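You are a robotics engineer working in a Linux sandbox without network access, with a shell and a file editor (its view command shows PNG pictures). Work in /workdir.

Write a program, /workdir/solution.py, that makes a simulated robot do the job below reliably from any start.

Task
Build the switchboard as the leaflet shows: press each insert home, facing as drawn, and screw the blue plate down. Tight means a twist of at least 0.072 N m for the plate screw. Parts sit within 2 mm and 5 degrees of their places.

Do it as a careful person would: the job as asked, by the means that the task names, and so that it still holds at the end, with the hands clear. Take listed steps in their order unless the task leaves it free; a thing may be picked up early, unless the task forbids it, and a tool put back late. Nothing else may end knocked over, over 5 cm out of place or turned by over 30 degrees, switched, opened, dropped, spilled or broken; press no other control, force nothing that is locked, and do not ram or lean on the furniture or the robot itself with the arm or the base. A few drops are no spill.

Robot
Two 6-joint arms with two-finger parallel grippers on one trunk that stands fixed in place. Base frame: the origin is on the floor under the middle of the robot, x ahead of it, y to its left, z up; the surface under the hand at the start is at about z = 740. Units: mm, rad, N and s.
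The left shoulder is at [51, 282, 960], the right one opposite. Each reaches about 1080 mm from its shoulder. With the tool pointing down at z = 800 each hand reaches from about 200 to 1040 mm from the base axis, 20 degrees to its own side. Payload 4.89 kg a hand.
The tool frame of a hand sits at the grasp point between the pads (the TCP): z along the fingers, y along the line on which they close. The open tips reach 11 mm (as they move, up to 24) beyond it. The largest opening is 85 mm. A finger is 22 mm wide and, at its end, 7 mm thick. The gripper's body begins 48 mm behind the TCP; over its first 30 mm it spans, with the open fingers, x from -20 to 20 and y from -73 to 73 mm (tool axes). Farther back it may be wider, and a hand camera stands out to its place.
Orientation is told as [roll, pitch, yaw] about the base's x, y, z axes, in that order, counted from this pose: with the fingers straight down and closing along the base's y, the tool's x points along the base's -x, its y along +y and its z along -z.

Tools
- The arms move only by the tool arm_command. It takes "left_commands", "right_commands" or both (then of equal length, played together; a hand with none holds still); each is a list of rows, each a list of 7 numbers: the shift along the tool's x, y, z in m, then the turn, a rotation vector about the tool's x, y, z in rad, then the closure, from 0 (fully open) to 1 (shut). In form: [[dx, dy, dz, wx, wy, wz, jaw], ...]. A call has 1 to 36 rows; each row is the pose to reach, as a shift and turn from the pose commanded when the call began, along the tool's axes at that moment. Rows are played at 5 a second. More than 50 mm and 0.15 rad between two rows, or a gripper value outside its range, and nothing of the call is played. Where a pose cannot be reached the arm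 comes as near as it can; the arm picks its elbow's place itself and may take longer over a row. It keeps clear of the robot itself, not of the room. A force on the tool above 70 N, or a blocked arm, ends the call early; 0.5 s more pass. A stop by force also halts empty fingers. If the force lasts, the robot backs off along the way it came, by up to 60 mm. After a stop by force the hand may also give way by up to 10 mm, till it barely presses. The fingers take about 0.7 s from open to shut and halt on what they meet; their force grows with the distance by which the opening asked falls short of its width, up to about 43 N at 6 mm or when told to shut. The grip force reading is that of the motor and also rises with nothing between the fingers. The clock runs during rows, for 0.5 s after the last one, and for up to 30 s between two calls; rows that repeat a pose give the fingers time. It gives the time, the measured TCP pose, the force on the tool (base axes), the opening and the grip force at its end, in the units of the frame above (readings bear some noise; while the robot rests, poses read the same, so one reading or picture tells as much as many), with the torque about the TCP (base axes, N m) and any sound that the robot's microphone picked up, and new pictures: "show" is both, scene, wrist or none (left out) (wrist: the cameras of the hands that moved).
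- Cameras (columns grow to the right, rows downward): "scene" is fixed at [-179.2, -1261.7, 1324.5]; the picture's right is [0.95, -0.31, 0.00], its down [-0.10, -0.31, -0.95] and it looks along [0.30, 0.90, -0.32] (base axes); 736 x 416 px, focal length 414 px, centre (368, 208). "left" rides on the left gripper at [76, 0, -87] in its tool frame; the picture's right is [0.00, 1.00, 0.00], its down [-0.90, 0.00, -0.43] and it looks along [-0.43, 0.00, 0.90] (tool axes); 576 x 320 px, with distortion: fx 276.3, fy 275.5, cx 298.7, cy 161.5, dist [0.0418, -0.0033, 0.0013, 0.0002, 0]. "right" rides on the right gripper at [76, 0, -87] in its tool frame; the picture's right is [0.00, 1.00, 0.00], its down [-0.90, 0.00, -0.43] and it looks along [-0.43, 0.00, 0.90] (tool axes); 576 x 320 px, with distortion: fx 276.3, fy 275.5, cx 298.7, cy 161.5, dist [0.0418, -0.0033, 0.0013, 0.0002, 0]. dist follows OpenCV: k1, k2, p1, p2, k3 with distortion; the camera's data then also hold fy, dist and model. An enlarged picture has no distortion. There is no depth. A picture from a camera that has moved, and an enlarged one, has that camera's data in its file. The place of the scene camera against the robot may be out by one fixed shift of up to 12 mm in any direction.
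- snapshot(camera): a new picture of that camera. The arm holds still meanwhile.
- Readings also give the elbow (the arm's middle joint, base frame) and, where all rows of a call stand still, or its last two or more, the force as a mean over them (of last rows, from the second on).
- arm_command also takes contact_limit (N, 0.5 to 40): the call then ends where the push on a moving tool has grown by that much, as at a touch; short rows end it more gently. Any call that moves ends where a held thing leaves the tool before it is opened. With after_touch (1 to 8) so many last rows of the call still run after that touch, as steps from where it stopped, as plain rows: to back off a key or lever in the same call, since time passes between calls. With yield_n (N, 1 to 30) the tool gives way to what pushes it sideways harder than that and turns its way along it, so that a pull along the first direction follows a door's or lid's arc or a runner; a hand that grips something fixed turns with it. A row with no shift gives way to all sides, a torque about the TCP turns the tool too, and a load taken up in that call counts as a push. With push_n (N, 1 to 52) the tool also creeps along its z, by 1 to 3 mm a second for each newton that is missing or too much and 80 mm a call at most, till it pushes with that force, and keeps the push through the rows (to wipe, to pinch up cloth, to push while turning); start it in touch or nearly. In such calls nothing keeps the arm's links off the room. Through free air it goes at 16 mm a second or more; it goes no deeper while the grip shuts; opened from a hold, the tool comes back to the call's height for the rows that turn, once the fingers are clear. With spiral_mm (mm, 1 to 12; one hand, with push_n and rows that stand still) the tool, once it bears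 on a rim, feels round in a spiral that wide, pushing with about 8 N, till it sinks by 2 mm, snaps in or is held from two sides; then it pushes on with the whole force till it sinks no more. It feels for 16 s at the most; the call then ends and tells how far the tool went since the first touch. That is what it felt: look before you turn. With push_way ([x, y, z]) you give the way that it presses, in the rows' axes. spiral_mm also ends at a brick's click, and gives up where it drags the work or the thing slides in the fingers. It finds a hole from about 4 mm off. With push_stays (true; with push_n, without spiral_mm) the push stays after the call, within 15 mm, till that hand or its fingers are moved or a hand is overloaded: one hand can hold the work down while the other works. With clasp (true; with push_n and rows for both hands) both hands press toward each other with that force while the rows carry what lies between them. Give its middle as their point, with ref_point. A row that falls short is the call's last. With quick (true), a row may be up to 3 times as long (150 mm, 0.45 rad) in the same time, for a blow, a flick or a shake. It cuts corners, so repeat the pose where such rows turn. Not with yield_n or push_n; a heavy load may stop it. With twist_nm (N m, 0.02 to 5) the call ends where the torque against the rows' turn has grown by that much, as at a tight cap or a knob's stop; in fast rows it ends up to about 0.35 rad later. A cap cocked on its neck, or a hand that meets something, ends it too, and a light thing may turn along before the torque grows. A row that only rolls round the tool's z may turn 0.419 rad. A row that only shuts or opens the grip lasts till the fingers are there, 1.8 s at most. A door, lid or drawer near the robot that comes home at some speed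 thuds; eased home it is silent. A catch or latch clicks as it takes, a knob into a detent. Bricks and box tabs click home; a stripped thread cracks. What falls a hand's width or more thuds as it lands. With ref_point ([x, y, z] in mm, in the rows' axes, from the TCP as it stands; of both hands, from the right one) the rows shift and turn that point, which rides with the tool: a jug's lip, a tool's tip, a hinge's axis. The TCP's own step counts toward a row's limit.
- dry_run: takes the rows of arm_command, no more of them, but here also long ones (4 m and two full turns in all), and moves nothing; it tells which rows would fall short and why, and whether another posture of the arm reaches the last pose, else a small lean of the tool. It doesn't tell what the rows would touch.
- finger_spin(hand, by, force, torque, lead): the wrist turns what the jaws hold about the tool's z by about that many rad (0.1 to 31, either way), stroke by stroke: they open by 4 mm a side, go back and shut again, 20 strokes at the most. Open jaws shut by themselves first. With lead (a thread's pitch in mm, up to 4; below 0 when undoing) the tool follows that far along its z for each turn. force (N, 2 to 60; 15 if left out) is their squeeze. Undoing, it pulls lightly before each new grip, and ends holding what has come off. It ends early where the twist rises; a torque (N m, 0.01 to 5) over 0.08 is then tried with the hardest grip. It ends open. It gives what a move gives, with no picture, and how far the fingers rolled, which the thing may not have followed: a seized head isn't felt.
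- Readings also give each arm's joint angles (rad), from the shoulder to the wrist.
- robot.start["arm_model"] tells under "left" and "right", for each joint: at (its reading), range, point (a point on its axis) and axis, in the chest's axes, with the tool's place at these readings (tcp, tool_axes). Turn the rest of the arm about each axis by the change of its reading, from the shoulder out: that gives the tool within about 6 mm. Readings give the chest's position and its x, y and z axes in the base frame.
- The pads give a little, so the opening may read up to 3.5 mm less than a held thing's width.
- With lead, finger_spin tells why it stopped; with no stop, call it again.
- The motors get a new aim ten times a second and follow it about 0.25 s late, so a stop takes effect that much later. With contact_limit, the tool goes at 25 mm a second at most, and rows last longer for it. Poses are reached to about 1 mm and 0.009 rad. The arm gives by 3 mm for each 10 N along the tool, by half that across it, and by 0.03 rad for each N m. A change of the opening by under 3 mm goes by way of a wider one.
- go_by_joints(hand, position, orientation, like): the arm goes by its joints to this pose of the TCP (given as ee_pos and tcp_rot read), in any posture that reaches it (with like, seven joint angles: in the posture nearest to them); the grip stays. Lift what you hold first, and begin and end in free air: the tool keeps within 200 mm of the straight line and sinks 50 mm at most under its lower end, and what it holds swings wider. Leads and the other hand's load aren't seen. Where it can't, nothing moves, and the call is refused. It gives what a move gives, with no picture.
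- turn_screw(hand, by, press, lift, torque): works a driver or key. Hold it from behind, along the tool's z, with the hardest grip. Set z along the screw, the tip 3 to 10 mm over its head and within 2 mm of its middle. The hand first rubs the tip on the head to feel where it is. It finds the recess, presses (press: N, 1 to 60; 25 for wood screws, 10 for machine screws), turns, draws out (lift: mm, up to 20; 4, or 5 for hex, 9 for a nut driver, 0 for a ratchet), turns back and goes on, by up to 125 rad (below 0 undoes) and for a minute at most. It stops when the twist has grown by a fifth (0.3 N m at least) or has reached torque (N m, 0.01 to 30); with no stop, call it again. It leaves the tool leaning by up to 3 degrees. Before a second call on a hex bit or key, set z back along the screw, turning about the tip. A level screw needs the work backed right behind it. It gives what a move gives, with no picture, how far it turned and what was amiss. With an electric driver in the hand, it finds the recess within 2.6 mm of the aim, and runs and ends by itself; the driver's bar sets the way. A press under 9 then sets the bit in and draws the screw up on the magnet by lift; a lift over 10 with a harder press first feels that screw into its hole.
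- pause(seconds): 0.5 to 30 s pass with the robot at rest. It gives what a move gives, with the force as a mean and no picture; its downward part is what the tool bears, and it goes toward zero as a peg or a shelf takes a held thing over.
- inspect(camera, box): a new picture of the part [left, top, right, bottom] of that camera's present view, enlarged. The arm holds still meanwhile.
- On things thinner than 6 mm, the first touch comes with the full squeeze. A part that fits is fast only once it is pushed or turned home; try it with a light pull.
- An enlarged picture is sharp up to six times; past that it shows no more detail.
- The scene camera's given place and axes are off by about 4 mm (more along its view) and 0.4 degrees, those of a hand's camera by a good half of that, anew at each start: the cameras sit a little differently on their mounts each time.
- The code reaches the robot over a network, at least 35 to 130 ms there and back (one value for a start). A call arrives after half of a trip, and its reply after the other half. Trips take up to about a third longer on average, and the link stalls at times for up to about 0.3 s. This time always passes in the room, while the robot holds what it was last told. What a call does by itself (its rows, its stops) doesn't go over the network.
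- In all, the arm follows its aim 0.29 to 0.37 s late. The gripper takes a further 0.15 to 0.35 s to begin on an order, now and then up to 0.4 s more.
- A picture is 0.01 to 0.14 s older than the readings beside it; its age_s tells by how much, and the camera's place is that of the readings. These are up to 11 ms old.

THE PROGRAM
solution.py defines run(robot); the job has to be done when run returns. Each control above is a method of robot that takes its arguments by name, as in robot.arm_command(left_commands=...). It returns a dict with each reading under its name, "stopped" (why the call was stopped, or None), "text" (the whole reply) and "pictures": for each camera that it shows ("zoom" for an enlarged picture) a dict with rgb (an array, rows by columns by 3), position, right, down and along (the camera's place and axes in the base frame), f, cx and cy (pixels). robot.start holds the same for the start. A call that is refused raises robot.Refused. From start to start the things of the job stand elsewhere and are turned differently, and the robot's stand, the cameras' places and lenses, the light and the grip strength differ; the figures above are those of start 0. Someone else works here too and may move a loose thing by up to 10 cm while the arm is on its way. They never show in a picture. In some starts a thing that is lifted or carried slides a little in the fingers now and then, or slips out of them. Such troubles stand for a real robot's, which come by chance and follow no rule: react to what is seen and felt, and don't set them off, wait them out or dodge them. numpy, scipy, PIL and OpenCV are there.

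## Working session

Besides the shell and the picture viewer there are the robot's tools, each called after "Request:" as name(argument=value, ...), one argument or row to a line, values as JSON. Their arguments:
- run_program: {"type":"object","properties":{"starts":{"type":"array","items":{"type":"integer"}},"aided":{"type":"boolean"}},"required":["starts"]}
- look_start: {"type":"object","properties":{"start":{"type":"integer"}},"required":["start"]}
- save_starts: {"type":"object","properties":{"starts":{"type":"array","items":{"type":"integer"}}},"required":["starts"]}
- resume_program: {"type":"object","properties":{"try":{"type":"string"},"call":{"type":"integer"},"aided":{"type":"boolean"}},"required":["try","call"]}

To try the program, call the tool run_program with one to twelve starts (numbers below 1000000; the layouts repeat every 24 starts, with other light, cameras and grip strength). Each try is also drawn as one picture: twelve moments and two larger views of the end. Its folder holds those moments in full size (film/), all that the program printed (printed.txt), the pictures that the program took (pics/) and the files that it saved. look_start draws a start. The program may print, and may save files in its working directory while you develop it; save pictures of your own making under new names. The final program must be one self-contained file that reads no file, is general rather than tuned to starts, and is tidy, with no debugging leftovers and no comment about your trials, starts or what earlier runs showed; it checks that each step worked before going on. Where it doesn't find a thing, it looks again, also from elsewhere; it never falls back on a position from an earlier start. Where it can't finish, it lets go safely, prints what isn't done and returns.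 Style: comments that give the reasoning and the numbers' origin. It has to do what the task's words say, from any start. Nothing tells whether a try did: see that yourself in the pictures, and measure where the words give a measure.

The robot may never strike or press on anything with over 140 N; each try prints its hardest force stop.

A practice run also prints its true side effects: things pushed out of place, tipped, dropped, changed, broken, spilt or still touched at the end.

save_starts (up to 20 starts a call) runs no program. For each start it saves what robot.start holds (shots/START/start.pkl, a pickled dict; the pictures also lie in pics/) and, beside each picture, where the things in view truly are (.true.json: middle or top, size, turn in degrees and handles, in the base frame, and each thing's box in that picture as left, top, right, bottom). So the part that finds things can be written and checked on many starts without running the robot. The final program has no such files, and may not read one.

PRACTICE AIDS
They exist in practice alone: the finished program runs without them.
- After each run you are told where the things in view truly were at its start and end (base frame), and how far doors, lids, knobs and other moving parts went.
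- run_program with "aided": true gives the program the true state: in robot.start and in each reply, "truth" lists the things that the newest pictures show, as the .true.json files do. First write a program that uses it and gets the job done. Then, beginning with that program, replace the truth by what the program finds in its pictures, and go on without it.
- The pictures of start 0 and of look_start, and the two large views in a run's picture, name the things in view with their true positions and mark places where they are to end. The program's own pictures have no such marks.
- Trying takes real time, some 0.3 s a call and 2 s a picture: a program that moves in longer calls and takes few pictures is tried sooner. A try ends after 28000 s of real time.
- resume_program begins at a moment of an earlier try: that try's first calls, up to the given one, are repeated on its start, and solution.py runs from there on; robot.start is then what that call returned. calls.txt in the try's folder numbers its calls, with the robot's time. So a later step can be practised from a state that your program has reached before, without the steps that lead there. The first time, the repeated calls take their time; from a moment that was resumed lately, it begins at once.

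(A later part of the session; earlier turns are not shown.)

```bash
cd /workdir; head -c 29000 src/50_job.py
```

```text
# ------------------------------------------------------------------------------------ the job

SEATED = RIM + SHEET - SHANK                    # the height of a screw's tip when it is down
STARTED = 4.8                                   # it stands this much higher as its thread takes
QUARTER = 0.2                                   # an M5 screw sinks so far in a quarter turn
RECESS = 3.2                                    # the screwdriver's tip sinks so far into a head
DOWN_LEVEL = HEAD - RECESS                      # its height over the plate in a head that is down
SWEEP = 0.88                                    # to each side: a quarter turn, and the tip's play
PRESS = 6.0                                     # keeps the tip in the recess
TWIST = 0.14                                    # N m: the 0.072 asked, and room for the noise
OVERHEAD = 130.0                                # the screwdriver is turned up and down this high


class Job(Planner):
    """The steps of the leaflet."""

    TRIES = 12                                  # for each part; a relay uses one up, too

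    def __init__(self, robot):
        super().__init__(robot)
        self.tight = 0                          # the count of screws that are
        self.home = None                        # where the screwdriver was first taken

    # ---- taking and leaving

    def pick(self, plan):
        """Takes a thing.  It may have been moved, so it is looked at all the way down."""
        arm, thing, grasp = plan.arm, plan.thing, plan.grasp
        shape, others, thing.pose = thing.shape, self.scene(thing), plan.pose
        arm.asked = opening = grasp.width + PLAY + 40 * abs(plan.skew)

        def goal(back=0.0):
            return askew(shape, thing.pose, plan.skew) @ grasp.tool @ shift(z=-back)

        self.travel(arm, goal(75))
        pose, grade = recognise([arm.look(corners(shape, thing.pose), 15)], shape, thing.pose,
                                others, 8)
        if grade > self.LIKELY:
            thing.pose = pose
        elif self.measure(thing) < self.LIKELY:
            thing.known = False
            raise Trouble("it is not where it was seen")
        if plan.seat is None:                   # how it faces does not matter yet
            thing.pose = min(twins(shape, thing.pose), key=lambda twin: gap(twin, plan.pose)[1])
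        distance, angle = gap(thing.pose, plan.pose)
        if distance > 10 or angle > 0.3:
            raise Trouble("it lies otherwise than it seemed from afar")
        arm.asked = opening
        self.travel(arm, goal(45))

        thing.known = False                     # from here on, a failure leaves its place in doubt
        if shape is DRIVER and self.home is None:
            self.home = guises(shape, thing.pose)[0]
        arm.creep(goal(1))
        arm.servo(goal(), 0.6, 0.02)
        if self.follow(arm, thing, others) < self.FAINT:
            raise Trouble("it is not between the fingers")
        arm.servo(goal(), 1.0, 0.04)
        arm.grip(0)
        if not grasp.width - 4.5 < arm.opening < grasp.width + 3:
            closed = arm.opening
            arm.grip(max(closed, grasp.width) + PLAY)
            raise Trouble(f"the fingers closed to {closed:.0f} mm, not {grasp.width:.0f}")
        # Closing has lined it up with the pads; the picture tells the rest.
        off = inverse(goal()) @ arm.pose
        thing.pose = arm.pose @ shift(-off[0, 3], 0, -off[2, 3]) @ inverse(grasp.tool)
        self.follow(arm, thing, others, (0.5, 0.5, 0.05, 0, 0, 0.02 * (shape is not SCREW)))
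        arm.load, arm.width = thing, grasp.width
        arm.hold(thing.pose)
        if not self.comes_up(arm):
            arm.release(PLAY)
            raise Trouble("it does not come up")

    def follow(self, arm, thing, others, freedom=None):
        """Fits a thing at the fingers anew.  Gives the grade."""
        view = arm.look(corners(thing.shape, thing.pose))
        pose, grade = fit([view], thing.shape, thing.pose,
                          freedom or leeway(thing.shape, thing.pose), others=others)
        if grade > self.FAINT:
            thing.pose = pose
        return grade

    def comes_up(self, arm):
        """A light pull: 4 N is more than any loose part weighs, and less than the board."""
        arm.play(arm.path(arm.pose, shift(z=12) @ arm.pose, 4.0), contact_limit=4.0)
        return not arm.stopped

    def check_hold(self, arm):
        """A carried thing may have slid down between the pads, or swung about their axis."""
        shape, pose = arm.load.shape, arm.load.pose
        view = arm.look(corners(shape, pose), 10)
        across = np.cross(arm.pose[:3, 1], UP)
        axes = np.array([across, np.cross(UP, across), UP]).T

        def fitted(*freedom):
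            return max((fit([view], shape, shift(z=-drop) @ pose, freedom, (3, 1.5, 0.6),
                            self.scene(), axes) for drop in (0, 4)), key=lambda result: result[1])

        if shape is PLATE:
            seen, grade = fitted(1, 1, 3, 0.02, 0.05, 0.02)
        else:
            # One view tells a small thing's tilt only to 0.1 rad and its slide to 1.5 mm, so a
            # tilt has to fit clearly better, and a lesser slide is not believed.
            seen, grade = fitted(0.05, 0.05, 3, 0, 0, 0)
            swung, better = fitted(0.05, 0.3, 3, 0, 0.1, 0)
            if better > grade + 0.15 and gap(swung, pose)[1] > 0.1:
                seen, grade = swung, better
            elif gap(seen, pose)[0] < 1.5:
                return
        if grade > self.LIKELY:
            arm.hold(seen)
            if gap(seen, pose)[1] > 0.2:
                raise Trouble("it has swung in the fingers")

    def bear(self, arm, force, **options):
        """Goes down till the push is borne and the hand sinks no more."""
        for _ in range(5):
            height = arm.pose[2, 3]
            arm.push(force, 10, **options)
            if height - arm.pose[2, 3] < (1.0 if arm.force[2] > force / 2 else 0.4):
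                return
        raise Trouble("nothing bears it")

    def set_down(self, arm, pose):
        thing = arm.load
        if thing.shape is DRIVER:
            arm.rise(max(TABLE + OVERHEAD - corners(DRIVER, thing.pose)[:, 2].min(), 0))
            self.travel(arm, shift(z=OVERHEAD) @ pose @ inverse(arm.held))
        self.travel(arm, shift(z=55) @ pose @ inverse(arm.held))
        (self.check_driver if thing.shape is DRIVER else self.check_hold)(arm)
        low = shift(z=12 if thing.shape is DRIVER else 4) @ pose @ inverse(arm.held)
        arm.creep(low)
        arm.servo(low, 2, 0.05)
        self.bear(arm, 3)
        arm.release(PLAY)
        arm.move(arm.pose @ shift(z=-30), stride=6.0)
        thing.pose, thing.known = shift(*(thing.pose - pose)[:2, 3]) @ pose, True

    def recover(self):
        """Leaves what is held on a free place, or at its home, and gets the hand clear."""
        arm = self.busy
        for _ in range(3):
            try:
                if arm.load:
                    grasp = Grasp(inverse(arm.held), arm.width, 0.0)
                    cost, spot = self.resting_place(arm, arm.load.shape, grasp,
                                                    self.spots_for(arm.load, arm),
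                                                    self.hazards(arm.load))
                    if arm.load.shape is DRIVER and self.homing(arm, grasp).cost < cost + self.RELAY:
                        spot = self.homing(arm, grasp).seat
                    if spot is None:
                        break
                    self.set_down(arm, spot)
                arm.rise(40)
                return
            except Trouble as trouble:
                print(f"While getting clear: {trouble}")
        if arm.load:                            # no free place could be had: where it is, then
            arm.push(3, 36)
            arm.release(PLAY)
        arm.rise(40)

    # ---- putting in place

    def over(self, arm, seat, height):
        """The tool's pose that has the load that high over its seat."""
        return shift(z=height) @ self.base @ seat @ inverse(arm.held)

    def height_over(self, arm, seat):
        return arm.pose[2, 3] - self.over(arm, seat, 0)[2, 3]

    def sight_board(self, arm):
        """Takes the board's pose from where the hand is.  Gives the view, or None if the board
        was not close to where it had been."""
        view = arm.look()
        if self.track_board([view]):
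            return view
        if not self.track_board([view], 25):
            self.find_board(arm)
        return None

    def bring(self, arm, seat, height):
        """Carries the load over its seat, and looks at both from there.  Gives the view."""
        for _ in range(3):
            self.travel(arm, self.over(arm, seat, height))
            self.check_hold(arm)
            view = self.sight_board(arm)
            if view:
                return view
        raise Trouble("the board does not show under the hand")

    def snaps(self, arm, seat):
        """Presses the load home.  Its catch takes about 10 N and is heard; failing that, a light
        pull tells.  Giving way sideways lets the bay's walls centre it; where it stands on top
        of them, 10 mm up, it feels round for the bay."""
        for attempt, force in enumerate((12, 12, 20)):
            if attempt and self.height_over(arm, seat) > 6:
                arm.push(12, 6, spiral_mm=3)
            else:
                arm.push(force, 12, yield_n=2)
            if "snap" in arm.text:
                return True
        arm.ease()
        return not self.comes_up(arm)

    def press_in(self, arm, seat):
        for _ in range(3):
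            # From 50 mm it clears all that is in the base; from 14 mm its foot is 3 mm over the
            # bay's walls.
            first = self.bring(arm, seat, 50)
            arm.move(self.over(arm, seat, 45))
            arm.creep(self.over(arm, seat, 18))
            self.track_board([first, arm.look()], 2)
            arm.move(self.over(arm, seat, 14), stride=3.0)
            arm.servo(self.over(arm, seat, 14), 0.5, 0.008)
            if self.snaps(arm, seat):
                arm.release(6)
                return
            arm.rise(30)
        raise Trouble("it does not snap in")

    def lay_plate(self, arm, seat):
        """Its windows have 0.9 mm of play round the inserts, which stand up to 22 mm over it."""
        for _ in range(4):
            first = self.bring(arm, seat, 45)
            arm.move(self.over(arm, seat, 35))
            arm.creep(self.over(arm, seat, 25))
            self.track_board([first, arm.look()], 2)
            arm.servo(self.over(arm, seat, 24), 0.4, 0.004, 8)
            arm.play(arm.path(arm.pose, self.over(arm, seat, 13), 4.0), contact_limit=3.0)
            if not arm.stopped:
                arm.servo(self.over(arm, seat, 13), 0.4, 0.004, 8)
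            self.bear(arm, 6, yield_n=1)
            if self.height_over(arm, seat) > 6:
                arm.push(6, 6, spiral_mm=3)
            if self.height_over(arm, seat) < 3:
                arm.release(3.5)                # the inserts leave the fingers no more room
                return
            arm.rise(30)
        raise Trouble("it does not go down over the inserts")

    def start_screw(self, arm, seat):
        """Its tip goes 11.7 mm into the hole before the thread takes."""
        for _ in range(3):
            self.bring(arm, seat, SHANK + 30)
            arm.move(self.over(arm, seat, SHANK + 24))
            arm.creep(self.over(arm, seat, SHANK + 3))
            arm.servo(self.over(arm, seat, SHANK + 2), 0.3, 0.05, 10)
            self.bear(arm, 3, yield_n=1)
            for _ in range(2):                  # on the plate's rim, then on the base's
                if self.height_over(arm, seat) > STARTED + 4:
                    arm.push(4, 6, spiral_mm=3)
            if abs(self.height_over(arm, seat) - STARTED) <= 4:
                arm.release(4)
                return
            arm.rise(30)
        raise Trouble("it does not find its hole")

    def use(self, shape, endings, work):
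        """Takes a thing of that shape and does the work with it; after a failure, anew."""
        self.mishaps = []
        for _ in range(self.TRIES):
            for thing in self.loose:
                if thing.shape is shape and not thing.known:
                    self.seek(thing)
            try:
                plan = self.plan(shape, endings())
                self.pick(plan)
                if plan.seat is not None:
                    work(plan.arm, plan.seat)
                    return plan
                self.set_down(plan.arm, plan.spot)
            except Trouble as trouble:
                print(f"The {shape.name}: {trouble}; trying again.")
                self.mishaps.append(self.busy.pose)
                self.recover()
        raise Trouble(f"the work with the {shape.name} failed again and again")

    def install(self, shape, seats):
        """Gets a thing of that shape into one of the seats.  Gives the seat."""
        plan = self.use(shape, lambda: self.endings(shape, seats),
                        {PLATE: self.lay_plate, SCREW: self.start_screw}.get(shape, self.press_in))
        self.loose.remove(plan.thing)
        self.fitted.append((shape, shift(z=STARTED * (shape is SCREW)) @ plan.seat))
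        plan.arm.rise(30)
        return plan.seat

    # ---- the screwdriver

    def upright(self, arm, spot, height, swing=0.0):
        """The screwdriver's pose with its tip that high over a spot of the plate.  The hand is on
        the arm's side of it, swung round it by that angle."""
        point = carry(self.base, [*spot, RIM + SHEET + height])
        return shift(*point) @ turn(z=arm.bearing(point) + math.pi + swing)

    def poised(self, arm, *where):
        return self.upright(arm, *where) @ inverse(arm.held)

    def tip_height(self, arm):
        return arm.load.pose[2, 3] - self.base[2, 3] - RIM - SHEET

    def check_driver(self, arm):
        """It may have slid down between the pads, or swung about their axis."""
        pose, view = arm.load.pose, arm.look(corners(DRIVER, arm.load.pose))
        starts = [nudged(pose, np.array([0, 0, -drop, 0, swing, 0]), pose[:3, :3],
                         middle(DRIVER, pose)) for drop in (0, 5) for swing in (0, -0.07, 0.07)]
        seen, grade = max((fit([view], DRIVER, start, (1, 0.3, 3, 0.02, 0.05, 0), (3, 1.5, 0.6),
                               self.scene(), pose[:3, :3], strictly) for start in starts),
                          key=lambda result: result[1])
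        if grade > self.FAINT:
            arm.hold(seen)
        return grade > self.FAINT

    def sight_tip(self, arm):
        """Fits the tip, and the corner of the board under it, in one enlarged picture.  Tells
        whether the tip was within 3 mm of its place; a slide would look just like a swing."""
        pose = arm.load.pose
        view = arm.look(pose[None, :3, 3], 28)
        seen, grade = fit([view], DRIVER, pose, (0.1, 0.1, 0.01, 0.02, 0.05, 0), (2.5, 1.2, 0.5),
                          self.scene(), pose[:3, :3], lambda marks, outline: marks)
        if grade < self.LIKELY:
            return False
        arm.hold(seen)
        view.blinds.append((DRIVER, seen))
        base, grade = fit([view], self.board_shape(), self.base, (1, 1, 0.01, 0, 0, 0.002))
        if grade > self.LIKELY:
            self.base = base
        return gap(seen, pose)[0] < 3

    def lower_tip(self, arm, by):
        """A picture tells only the line on which the tip lies.  Takes it to be that much lower on
        this line: the screwdriver has slid along its axis and swung about its middle."""
        pose = arm.load.pose
        line, axis = (pose - arm.pose @ arm.mount @ arm.fix)[:3, 3], pose[:3, 2]
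        way = -by * line / line[2]
        change = np.append(way @ axis * axis, np.cross(way, axis) / (DRIVER.size[2] / 2))
        arm.hold(nudged(pose, change, np.eye(3), middle(DRIVER, pose)))

    def find_tip(self, arm, hole):
        """Touches the plate beside a screw, which tells how far the tip stands out."""
        spot = hole[0] - math.copysign(15, hole[0]), hole[1]
        for _ in range(3):
            self.travel(arm, self.poised(arm, spot, 45))
            if not self.check_driver(arm):
                raise Trouble("it does not show in the fingers as it was taken")
            if self.sight_board(arm):
                break
        arm.move(self.poised(arm, spot, 40))
        arm.creep(self.poised(arm, spot, 12))
        arm.play(arm.path(arm.pose, self.poised(arm, spot, -8), 1.5), contact_limit=2.0)
        if not arm.stopped:
            raise Trouble("its tip does not meet the plate")
        self.lower_tip(arm, self.tip_height(arm))
        self.sight_tip(arm)
        # 7 mm on, the pads climb the handle's cone; 0.15 rad on, the tip leaves the picture.
        slide, swing = gap(arm.held, inverse(final_grasps(DRIVER)[0].tool))
        if swing > 0.15 or slide > math.hypot(7, COLLAR * swing):
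            raise Trouble("it has shifted too far in the fingers")

    def wind_back(self, arm, hole, height):
        """Lifts the tip to that height, and only then swings to where a stroke starts.  Under the
        push the hand has given 0.45 mm for each newton."""
        height += 0.45 * max(arm.force[2], 0)
        lift, pose = height - self.tip_height(arm), arm.load.pose
        start = wrap(yaw_of(pose) - arm.bearing(pose[:3, 3]) - math.pi)
        swings = np.linspace(start, SWEEP, math.ceil(abs(SWEEP - start) / arm.SWING) + 1)
        arm.play([shift(z=share * lift) @ arm.pose for share in (0.5, 1, 1, 1)]
                 + [self.poised(arm, hole, height, swing) for swing in (*swings, SWEEP)])

    def stroke(self, arm, hole):
        """Turns a screw on by a quarter turn, swinging the hand round the screwdriver.  Tells
        whether the screw bore the twist."""
        arm.servo(self.poised(arm, hole, self.tip_height(arm), SWEEP), 0.6, 0.05, 3)
        arm.push(PRESS, 6)
        if self.tip_height(arm) < -1:
            return False
        # Each push swings the screwdriver in the pads a little, so the hand draws it back.
        pose = arm.load.pose
        back = np.clip(0.5 + 40 * (norm(lean_of(inverse(arm.held))) - SLANT), -1.5, 2.0)
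        tip = shift(*pose[:3, 3]) @ turn(z=yaw_of(pose))
        arm.press(PRESS, [tip @ turn(z=-2 * SWEEP * share) @ shift(x=back * share) @ inverse(tip)
                          @ arm.pose for share in np.arange(1, 14) / 13], twist_nm=TWIST)
        return "torque" in arm.stopped

    def tighten(self, arm, index):
        """Runs a screw down, till it has borne the twist in two strokes running.

        The height of the tip tells that it is in the recess.  Where it is far off what the
        strokes so far should give, the tip is found anew.
        """
        hole, since, stops = self.fitted[index][1][:2, 3], 0, 0
        for _ in range(60):                     # it takes 25 strokes
            if not since:
                self.find_tip(arm, hole)
                level = STARTED + DOWN_LEVEL
            self.wind_back(arm, hole, level + RECESS + 3.5)
            if not self.sight_tip(arm):
                since = 0
                continue
            stopped = self.stroke(arm, hole)
            height = self.tip_height(arm)
            level = max(level - QUARTER, DOWN_LEVEL) if since else height
            if abs(height - level) > 1.2 or not 0.3 < level < STARTED + DOWN_LEVEL + 1:
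                since = stops = 0
                continue
            self.lower_tip(arm, (height - level) / 2)
            self.fitted[index] = SCREW, shift(*hole, SEATED + max(level - DOWN_LEVEL, 0))
            stops = (stops + 1) * stopped
            since = (since + 1) % 10 or stopped
            if stops > 1:
                arm.move(shift(z=15) @ arm.pose, stride=4.0)
                if level > DOWN_LEVEL + 2:
                    raise Trouble(f"a screw binds {level - DOWN_LEVEL:.1f} mm over the plate")
                return
        raise Trouble("a screw does not come tight")

    def drivers(self):
        """The arms that can swing the screwdriver round the next screw, as endings."""
        grasp, hazards = final_grasps(DRIVER)[0], self.hazards()
        plans = [Plan(max(self.strain(arm, self.upright(arm, HOLES[self.tight], height, swing)
                                      @ grasp.tool, grasp, hazards)
                          for height in (0, 15) for swing in (-SWEEP, 0, SWEEP)),
                      arm, grasp, np.eye(4)) for arm in self.arms]
        return sorted((plan for plan in plans if plan.cost < math.inf), key=lambda plan: plan.cost)

    def drive(self, arm, _):
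        """The strokes work the screwdriver along the pads, so each screw gets a fresh grip."""
        arm.rise(OVERHEAD)
        self.tighten(arm, self.tight - len(HOLES))
        self.tight += 1
        self.recover()

    def homing(self, arm, grasp):
        """The cheapest way to lay the screwdriver where it was first taken, as an ending.  At
        the edge of reach it may lie 20 mm and 0.4 rad off."""
        hazards, plans = self.hazards(), []
        for way in np.zeros(2), *(20 * heading(k * math.pi / 4) for k in range(8)):
            for angle in np.arange(-4, 5) / 10:
                pose = shift(*way) @ askew(DRIVER, self.home, angle)
                off_bare = 1 - self.bench.under(self.bench.bare, carry(pose, DRIVER.points)).mean()
                cost = (self.strain(arm, pose @ grasp.tool, grasp, hazards) + 0.1 * norm(way)
                        + self.SKEW * abs(angle) + 20 * off_bare)
                plans.append(Plan(cost, arm, grasp, pose))
        return min(plans, key=lambda plan: plan.cost)

    def put_back(self):
        """Fetches the screwdriver home if it had to be left elsewhere."""
        thing = next(thing for thing in self.loose if thing.shape is DRIVER)
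        if (not thing.known or norm(middle(DRIVER, thing.pose) - middle(DRIVER, self.home)) > 30
                or thing.pose[:3, 2] @ self.home[:3, 2] < math.cos(0.45)):
            self.use(DRIVER, lambda: sorted(
                (self.homing(arm, grasp) for arm in self.arms for grasp in other_grasps(DRIVER)),
                key=lambda plan: plan.cost), self.set_down)

    # ---- the whole

    def faults(self):
        """Looks at the board from three sides.  Gives the parts that do not show in their seats."""
        centre = carry(self.base, [0, 0, RIM])
        views = self.views_of(self.nearest(centre), centre,
                              [(angle, 0.35, 250) for angle in (-1.5, 0, 1.5)],
                              corners(BASE, self.base))
        self.track_board(views)
        parts, faults = self.board(), []
        for index, (shape, pose) in enumerate(parts[1:]):
            seen, grade = fit(views, shape, pose, (1, 1, 3, 0, 0, 0.03), (4, 2, 1),
                              parts[:index + 1] + parts[index + 2:])
            if shape is not SCREW and (grade < self.FAINT or gap(seen, pose)[0] > 2.5):
                faults.append(index)
        return faults

    def build(self):
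        self.survey()
        for shape, seat in INSERTS:
            self.install(shape, [seat])
        for index in self.faults():
            print(f"The {self.fitted[index][0].name} does not show as home.")
        self.install(PLATE, [shift(z=RIM)])
        # The plate has more play than the screws, so all four are started before any is tightened.
        free = [shift(x, y, SEATED) for x, y in HOLES]
        while free:
            used = self.install(SCREW, free)
            free = [seat for seat in free if gap(seat, used)[0] > 1]
        self.fitted[-len(HOLES):] = [(SCREW, shift(*hole, SEATED + STARTED)) for hole in HOLES]
        while self.tight < len(HOLES):
            self.use(DRIVER, self.drivers, self.drive)
        self.put_back()
        for index in self.faults():
            print(f"Not done: the {self.fitted[index][0].name} does not show as home.")


def run(robot):
    job = Job(robot)
    try:
        job.build()
    except Trouble as trouble:
        left = [thing.shape.name for thing in job.loose] if job.loose or job.fitted else ["all"]
        print(f"Stopped: {trouble}.  Not put in: {', '.join(left) or 'nothing'}.  "
              f"Screws tight: {job.tight} of 4.")
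    try:
        job.recover()
        for arm in job.arms:
            job.park(arm)
    except Trouble as trouble:
        print(f"The hands are not parked: {trouble}.")
```

```bash
cd /workdir; tail -c +29001 src/50_job.py
```

```text
(no output)
```

```bash
cd /workdir; cat src/30_vision.py; cat dev/wrap.py; cat dev/mk.sh
```

```text
# ----------------------------------------------------------------------------------- vision

class View:
    """A picture without distortion, the camera's pose, and what the hand hides in it."""

    def __init__(self, picture, in_hand):
        self.rgb = picture["rgb"].astype(np.float32)
        self.height, self.width = self.rgb.shape[:2]
        self.f, self.centre = picture["f"], np.array([picture["cx"], picture["cy"]])
        self.stated = camera_pose(picture)
        self.in_hand = in_hand                  # shapes, with their poses in the tool's frame

    def place(self, camera, tool):
        self.camera, self.tool = camera, tool
        self.blinds = [(shape, tool @ pose) for shape, pose in self.in_hand]
        return self

    def pixels(self, points):
        local = (points - self.camera[:3, 3]) @ self.camera[:3, :3]
        return self.centre + self.f * local[..., :2] / np.maximum(local[..., 2:], 1.0)

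    def rays(self, pixels):
        local = np.c_[(pixels - self.centre) / self.f, np.ones(len(pixels))]
        return local @ self.camera[:3, :3].T / np.linalg.norm(local, axis=1)[:, None]

    def inside(self, pixels, margin=2):
        size = np.array([self.width, self.height])
        return ((pixels > margin) & (pixels < size - 1 - margin)).all(-1)

    def colours(self, pixels):
        return cv2.remap(self.rgb, pixels.astype(np.float32), None, cv2.INTER_LINEAR,
                         borderMode=cv2.BORDER_REPLICATE)

    def scale(self, point):
        """Pixels to the mm at that point."""
        return self.f / max((point - self.camera[:3, 3]) @ self.camera[:3, 2], 1.0)


def camera_pose(picture):
    axes = np.array([picture["right"], picture["down"], picture["along"]], float).T
    pose = shift(*picture["position"])
    pose[:3, :3] = Rotation.from_matrix(axes).as_matrix()
    return pose


def render(scene, eye, rays):
    """Depth and colour along rays through a scene, which is a list of (shape, pose)."""
    depth, colour = np.full(len(rays), np.inf), np.tile(BENCH, (len(rays), 1))
    for shape, pose in scene:
        line = middle(shape, pose) - eye
        near = np.flatnonzero((rays @ line) ** 2 > line @ line - norm(shape.size) ** 2 / 4)
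        if len(near):
            far, shade = shape.cast(carry(inverse(pose), eye), rays[near] @ pose[:3, :3],
                                    pose[2, :3])
            nearer = far < depth[near]
            depth[near[nearer]], colour[near[nearer]] = far[nearer], shade[nearer]
    return depth, colour


class Edges:
    """The edges of a thing that a view should show.

    The step of colour that the model gives for an edge picks that edge out from shadows and
    from its neighbours, which step another way.
    """

    STEP = 0.5                                  # px between samples across an edge

    def __init__(self, view, shape, pose, others=()):
        eye = view.camera[:3, 3]
        own_eye = carry(inverse(pose), eye)
        points, tangents = shape.outline(own_eye)
        # Marks lie inside the outline, on faces that look up; they blur when seen at a graze.
        marks = (abs(points[:, :2]) < shape.size[:2] / 2 - 1.2).all(1) & (points[:, 2] > FOOT + 2)
        grazed = (own_eye - points)[:, 2] < 0.3 * np.linalg.norm(own_eye - points, axis=1)
        if shape is DRIVER:                     # its handle looks much alike from both ends
            marks, grazed = points[:, 2] < BIT + 1, False
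        shown = view.inside(view.pixels(carry(pose, points))) & ~(marks & grazed)
        points, tangents = points[shown], tangents[shown]
        world = carry(pose, points)
        at = view.pixels(world)
        along = view.pixels(carry(pose, points + 0.1 * tangents)) - at
        along /= np.linalg.norm(along, axis=1)[:, None] + 1e-9
        across = along[:, ::-1] * [-1, 1]
        # Rays right beside the edge tell whether it shows; rays 1.5 px off, whether it stands
        # clear of other edges.
        probes = np.vstack([at + k * across for k in (-0.05, 0.05, -1.5, 1.5)])
        depth, colour = render([(shape, pose), *others, *view.blinds], eye, view.rays(probes))
        depth, colour = depth.reshape(4, -1), colour.reshape(4, -1, 3)
        step, wider = colour[1] - colour[0], colour[3] - colour[2]
        strength = np.linalg.norm(step, axis=1)
        sooner = 2.5 if shape is DRIVER else 0.7        # a ray meets a thick rod before its flank
        keep = ((depth[:2].min(0) > np.linalg.norm(world - eye, axis=1) - sooner) & (strength > 0.3)
                & (np.linalg.norm(step - wider, axis=1) < 0.5 * strength))
        # Turn each normal toward the brighter side, so that one number takes up the blur's bias.
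        bright = np.where(step[keep].sum(1) > 0, 1.0, -1.0)[:, None]
        self.view, self.scale = view, view.scale(middle(shape, pose))
        self.points, self.marks, self.at = points[keep], marks[shown][keep], at[keep]
        self.across, self.step = across[keep] * bright, step[keep] * bright / strength[keep, None]
        # A step that only comes from shading may vanish in other light, so it counts for less.
        self.trust = np.minimum(strength[keep], 1.0) ** 2

    def match(self, reach):
        """Picks for each edge the steepest slope within reach of where it should be."""
        self.reach = reach = max(2.0, reach * self.scale)
        self.found, self.weight = self.at, self.trust
        if len(self.at):
            offsets = np.arange(-round(reach) - 3, round(reach) + 3.1, self.STEP)
            line = self.at[:, None] + offsets[:, None] * self.across[:, None]
            along = self.across[:, None, ::-1] * [-1, 1]
            seen = sum(self.view.colours(line + k * along) for k in (-1, 0, 1)) / 3
            slope = gaussian_filter1d((seen * self.step[:, None]).sum(2), 1.8, axis=1,
                                      order=1) / self.STEP
            inner, offsets = slope[:, 1:-1], offsets[1:-1]
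            peak = (inner >= slope[:, :-2]) & (inner > slope[:, 2:]) & (abs(offsets) <= reach)
            worth = np.where(peak, inner * np.exp(-(offsets / reach) ** 2), 0)
            best, index = worth.argmax(1), np.arange(len(slope))
            a, b, c = (slope[index, best + k] for k in range(3))
            offset = offsets[best] + self.STEP * (a - c) / (2 * np.minimum(a - 2 * b + c, -1e-6))
            self.found = self.at + np.clip(offset, -99, 99)[:, None] * self.across
            # Grain gives slopes up to about 3 grey levels a pixel; from 15 on an edge is plain.
            self.weight = np.where(worth.max(1) > 0, np.clip((b - 3) / 12, 0, 1), 0) * self.trust
        return self

    def misses(self, pose):
        return ((self.view.pixels(carry(pose, self.points)) - self.found) * self.across).sum(1)


def nudged(pose, change, axes, pivot):
    """The pose shifted along and turned about the given axes, through the point pivot."""
    return (shift(*(pivot + axes @ change[:3])) @ turn(*(axes @ change[3:6]))
            @ shift(*-pivot) @ pose)


def sweep(views, shape, pose, reach, swing, others=()):
    """Tries a grid of shifts and turns on the bench; gives the pose with the most edges met."""
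    pivot, steps = middle(shape, pose), np.linspace(-1, 1, 17 if swing else 41)
    turns = np.linspace(-swing, swing, 7) if swing else [0.0]
    grid = np.array(list(itertools.product(reach * steps, reach * steps, turns)), np.float32)
    votes = np.zeros(len(grid))
    for view in views:
        edges = Edges(view, shape, pose, others)
        some = slice(None, None, len(edges.at) // 120 + 1)
        if len(edges.at):
            at, moves = edges.at[some], []
            for change in np.eye(6)[[0, 1, 5]] * 0.01:
                moved = carry(nudged(pose, change, np.eye(3), pivot), edges.points[some])
                moves.append((view.pixels(moved) - at) / 0.01)
            spots = np.tensordot(grid, np.float32(moves), 1) + np.float32(at)
            blur = max(0.9, reach / len(steps) * edges.scale)
            smooth = cv2.GaussianBlur(view.rgb, (0, 0), blur) * blur / 2
            slope = sum(np.einsum("gnc,nc->gn", cv2.remap(
                cv2.Sobel(smooth, -1, 1 - axis, axis, ksize=1), spots, None, cv2.INTER_LINEAR),
                np.float32(edges.step * edges.across[:, [axis]])[some]) for axis in (0, 1))
            votes += slope.clip(-8, 20) @ edges.trust[some] * some.step
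    # Where the edges leave a way open, the least shift wins.
    x, y, yaw = grid[np.argmax((votes + 1) * (1 - 0.03 * np.hypot(*grid.T[:2]) / reach))]
    return nudged(pose, np.array([x, y, 0, 0, 0, yaw]), np.eye(3), pivot)


def strictly(marks, outline):
    """The inserts share their outlines, so marks that should show and do not spoil the grade."""
    return outline * np.interp(marks, [0, 0.2, 0.45, 0.9], [0, 0.3, 0.8, 1])


def mildly(marks, outline):
    """For a thing that is known already; the hand's shadow may dim its marks."""
    return (marks + outline) / 2


def fit(views, shape, pose, freedom, reaches=(2.5, 1.2, 0.6), others=(), axes=np.eye(3),
        judge=mildly):
    """Lays a shape's edges on those in the views.  Gives its pose and a grade from 0 to 1.

    freedom is how far it is expected to be off, along and about the axes.  The grade is what
    judge makes of two shares of edges met: that of its marks and that of its outline.
    """
    start, pivot = pose, middle(shape, pose)
    freedom = np.append(freedom, 0.3)           # last: the blur's bias in px
    change = np.zeros(7)
    fine = {SCREW: 0.68, DRIVER: 1.6}.get(shape, 1.0)   # edges close together; a rough model
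    for reach in reaches:
        edges = [Edges(view, shape, pose, others).match(reach * fine) for view in views]
        weight = np.concatenate([[]] + [edge.weight for edge in edges])
        if weight.sum() < 2:
            return pose, 0.0

        def misses(change):
            moved = nudged(start, change * freedom, axes, pivot)
            return np.concatenate([edge.misses(moved) for edge in edges]) - change[6] * freedom[6]

        slack = max(0.5, edges[0].reach / 5)
        for _ in range(4):                      # Gauss-Newton, with Cauchy weights against strays
            miss = misses(change)
            slopes = np.array([misses(change + 1e-3 * e) - miss for e in np.eye(7)]).T / 1e-3
            weighted = slopes.T * weight / (1 + (miss / slack) ** 2)
            change -= np.linalg.solve(weighted @ slopes + np.eye(7), weighted @ miss + change)
        pose = nudged(start, change * freedom, axes, pivot)
    trust, marks = (np.concatenate([getattr(edge, name) for edge in edges])
                    for name in ("trust", "marks"))
    close = np.concatenate([np.full(len(edge.at), max(1.0, 0.55 * fine * edge.scale))
                            for edge in edges])
    met = trust * (abs(misses(change)) < close) * (weight > 0.15 * trust)
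    # Marks that are out of sight count as half met; an outline that is out of sight, as missed.
    return pose, judge((met[marks].sum() + 1) / (trust[marks].sum() + 2),
                       met[~marks].sum() / (trust[~marks].sum() + 1))


# ---- dev wrapper
import pickle, time, sys, contextlib, traceback
np.set_printoptions(suppress=True, precision=1, linewidth=250)
def P6(T): return np.r_[T[:3, 3], np.degrees(rotation_of(T))].round(1)
def PY(T): return '(%.1f %.1f %.1f y%.1f t%.1f)'%(*T[:3,3],math.degrees(yaw_of(T)),math.degrees(tilt_of(T)))
def PT(T): return '[%.1f %.1f %.1f y%.0f l%.2f]'%(*T[:3,3],math.degrees(yaw_of(T@DOWN)),norm(lean_of(T)))
ST=dict(depth=0,t=0,views=0,quiet=0,job=None,calls=0)
def show(x):
    if isinstance(x,Shape): return x.name
    if isinstance(x,Thing): return x.shape.name+PY(x.pose)
    if isinstance(x,Arm): return x.side
    if isinstance(x,Plan): return 'Plan(%.2f %s %s w%.0f %s %s)'%(x.cost,x.arm.side,show(x.thing),x.grasp.width,PT(x.pose@x.grasp.tool) if x.thing else '', 'seat'+PY(x.seat) if x.seat is not None else 'spot'+PY(x.spot))
    if isinstance(x,View): return 'v%d'%getattr(x,'n',-1)
    if isinstance(x,np.ndarray) and x.shape==(4,4): return PY(x)
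    if isinstance(x,(float,np.floating)): return '%.2f'%x
    if isinstance(x,(list,tuple)): return '['+' '.join(show(i) for i in x[:6])+']' if not(x and isinstance(x[0],tuple) and isinstance(x[0][0],Shape)) else '..'
    if callable(x): return ''
    return str(x)
def say(*a):
    if not ST.get('mute'): print('%5.0f'%ST['t'],' '*ST['depth']+' '.join(map(str,a)),flush=True)
def trace(owner,name,head=True,after=None):
    f=getattr(owner,name)
    def g(self,*a,**k):
        if head: say('>',name,*map(show,a))
        ST['depth']+=1
        try: r=f(self,*a,**k)
        except Trouble as e:
            ST['depth']-=1; say('!',name,e); raise
        ST['depth']-=1
        if r is not None or not head or after: say('<',name,*([] if head else map(show,a)),'->',show(r),after(self,*a) if after else '')
        return r
    setattr(owner,name,g)
def armstate(a,*x): return 'tq%.2f '%a.reply[a.side+'_ft_torque'][2]+'%s F%s w%.1f %s %s'%(PT(a.pose),a.force,a.opening,[l for l in a.text.split('\n') if l.startswith(('heard','the '))] or '',a.stopped[:70])
for n in 'find_board','seek','survey','pick','set_down','recover','press_in','lay_plate','start_screw','install','tighten','faults','use','find_tip','check_driver','put_back':
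    if hasattr(Job,n): trace(Job,n)
trace(Job,'calibrate',after=lambda s,a:(P6(a.fix),a.bias,PY(s.base)))
for n in 'measure','plan','guesses','comes_up':
    if hasattr(Job,n): trace(Job,n,False)
trace(Job,'track_board',False,lambda s,*a:PY(s.base))
trace(Job,'check_hold',False,lambda s,a:P6(a.held@DOWN))
for n in ('push','grip'): trace(Arm,n,False,armstate)
_stroke=Job.stroke
def stroke(self,arm,hole):
    ST['mute']=1
    try: r=_stroke(self,arm,hole)
    finally: ST['mute']=0
    T=[]
    if 'truth' in arm.robot.start:
        p=carry(self.base,[*hole,0])[:2]
        T=[(t['yaw'],t['centre'][2]) for t in arm.robot.snapshot(camera=arm.side)['truth'] if t['name']=='plate screw' and norm(np.array(t['centre'][:2])-p)<12]
    pose=arm.load.pose
    say('K h%.1f'%self.tip_height(arm),'off',carry(inverse(self.base),pose[:3,3])[:2]-hole,'F',arm.force,'sw%.0f'%math.degrees(SWEEP-wrap(yaw_of(pose)-arm.bearing(pose[:3,3])-math.pi)),'held',arm.held[:3,3],'sl%.3f'%norm(lean_of(inverse(arm.held))),PY(self.base)[1:-6],ST.get('st',''),arm.stopped[30:50],[l for l in arm.text.split('\n') if l.startswith(('heard','the '))] or '',T or '')
    return r
Job.stroke=stroke
_sight=Job.sight_tip
def sight_tip(self,arm):
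    ST['mute']=1; a=arm.load.pose; b=self.base
    try: r=_sight(self,arm)
    finally: ST['mute']=0
    ST['st']='v%d tip%s'%(ST['views']-1,(inverse(a)@arm.load.pose)[:2,3])
    if not r: say('sight_tip failed',ST['st'])
    return r
Job.sight_tip=sight_tip
_lower=Job.lower_tip
def lower_tip(self,arm,by):
    if abs(by)>0.35: say('lower_tip %.1f'%by)
    return _lower(self,arm,by)
Job.lower_tip=lower_tip
trace(Arm,'servo',False,lambda a,g,*x:(a.pose-g)[:3,3])
_read=Arm.read
def read(self,reply): ST['t']=reply['t']; ST['calls']+=1; self.reply=reply; _read(self,reply)
Arm.read=read
_look=Arm.look
def look(self,*a,**k):
    v=_look(self,*a,**k); v.n=ST['views']; ST['views']+=1; j=ST['job']
    with open('views.pkl','ab') as f: pickle.dump(dict(n=v.n,jpg=cv2.imencode('.png',v.rgb.astype(np.uint8))[1],f=v.f,centre=v.centre,stated=v.stated,camera=v.camera,tool=v.tool,opening=self.opening,side=self.side,load=self.load and (self.load.shape.name,self.held),scene=[(s.name,p) for s,p in j.scene()],lost=[(t.shape.name,t.pose) for t in j.loose if not t.known]),f)
    return v
Arm.look=look
_fit=fit
def fit(views,shape,pose,*a,**k):
    r=_fit(views,shape,pose,*a,**k)
    if not ST['quiet']: say('  fit',show(views),shape.name,PY(r[0]),'d',(middle(shape,r[0])-middle(shape,pose)),'%.1f'%math.degrees(gap(r[0],pose)[1]),'g%.2f'%r[1])
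    return r
_rec=recognise
def recognise(views,shape,pose,*a,**k):
    ST['quiet']+=1; r=_rec(views,shape,pose,*a,**k); ST['quiet']-=1
    if r[1]>0.3 or len(views)<5: say('  rec',show(views),shape.name,PY(r[0]),'d',(middle(shape,r[0])-middle(shape,pose)),'%.1f'%math.degrees(gap(r[0],pose)[1]),'g%.2f'%r[1])
    return r
_init=Job.__init__
def init(self,robot): ST['job']=self; _init(self,robot)
Job.__init__=init
_learn=Job.learn
def learn(self,views):
    _learn(self,views); b=self.bench; np.savez_compressed('bench.npz',bare=b.bare,open=b.open,clutter=b.clutter)
Job.learn=learn
_run=run
def run(robot):
    t0=time.time(); real=sys.stdout; notes=[]
    class Tee:
        def __init__(s,f): s.f=f
        def write(s,x):
            s.f.write(x)
            if x[:1].isalpha() and x[:5]!='STATE': notes.append(x[:80])
        def flush(s): s.f.flush()
    with open('out.txt','w') as f, contextlib.redirect_stdout(Tee(f)):
        try: _run(robot)
        except Exception: traceback.print_exc(file=f); notes.append(traceback.format_exc()[-300:])
    print('%.0fs real, %d calls, %d views'%(time.time()-t0,ST['calls'],ST['views']),*notes[:7],sep='\n')
#!/bin/bash
# usage: mk.sh [extra files]; builds solution.py from src plus extras, and dev/S.py for offline use
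cd /workdir; cat src/*.py "$@" > solution.py; cat src/*.py dev/dbg.py > dev/S.py; python3 -m py_compile solution.py
```

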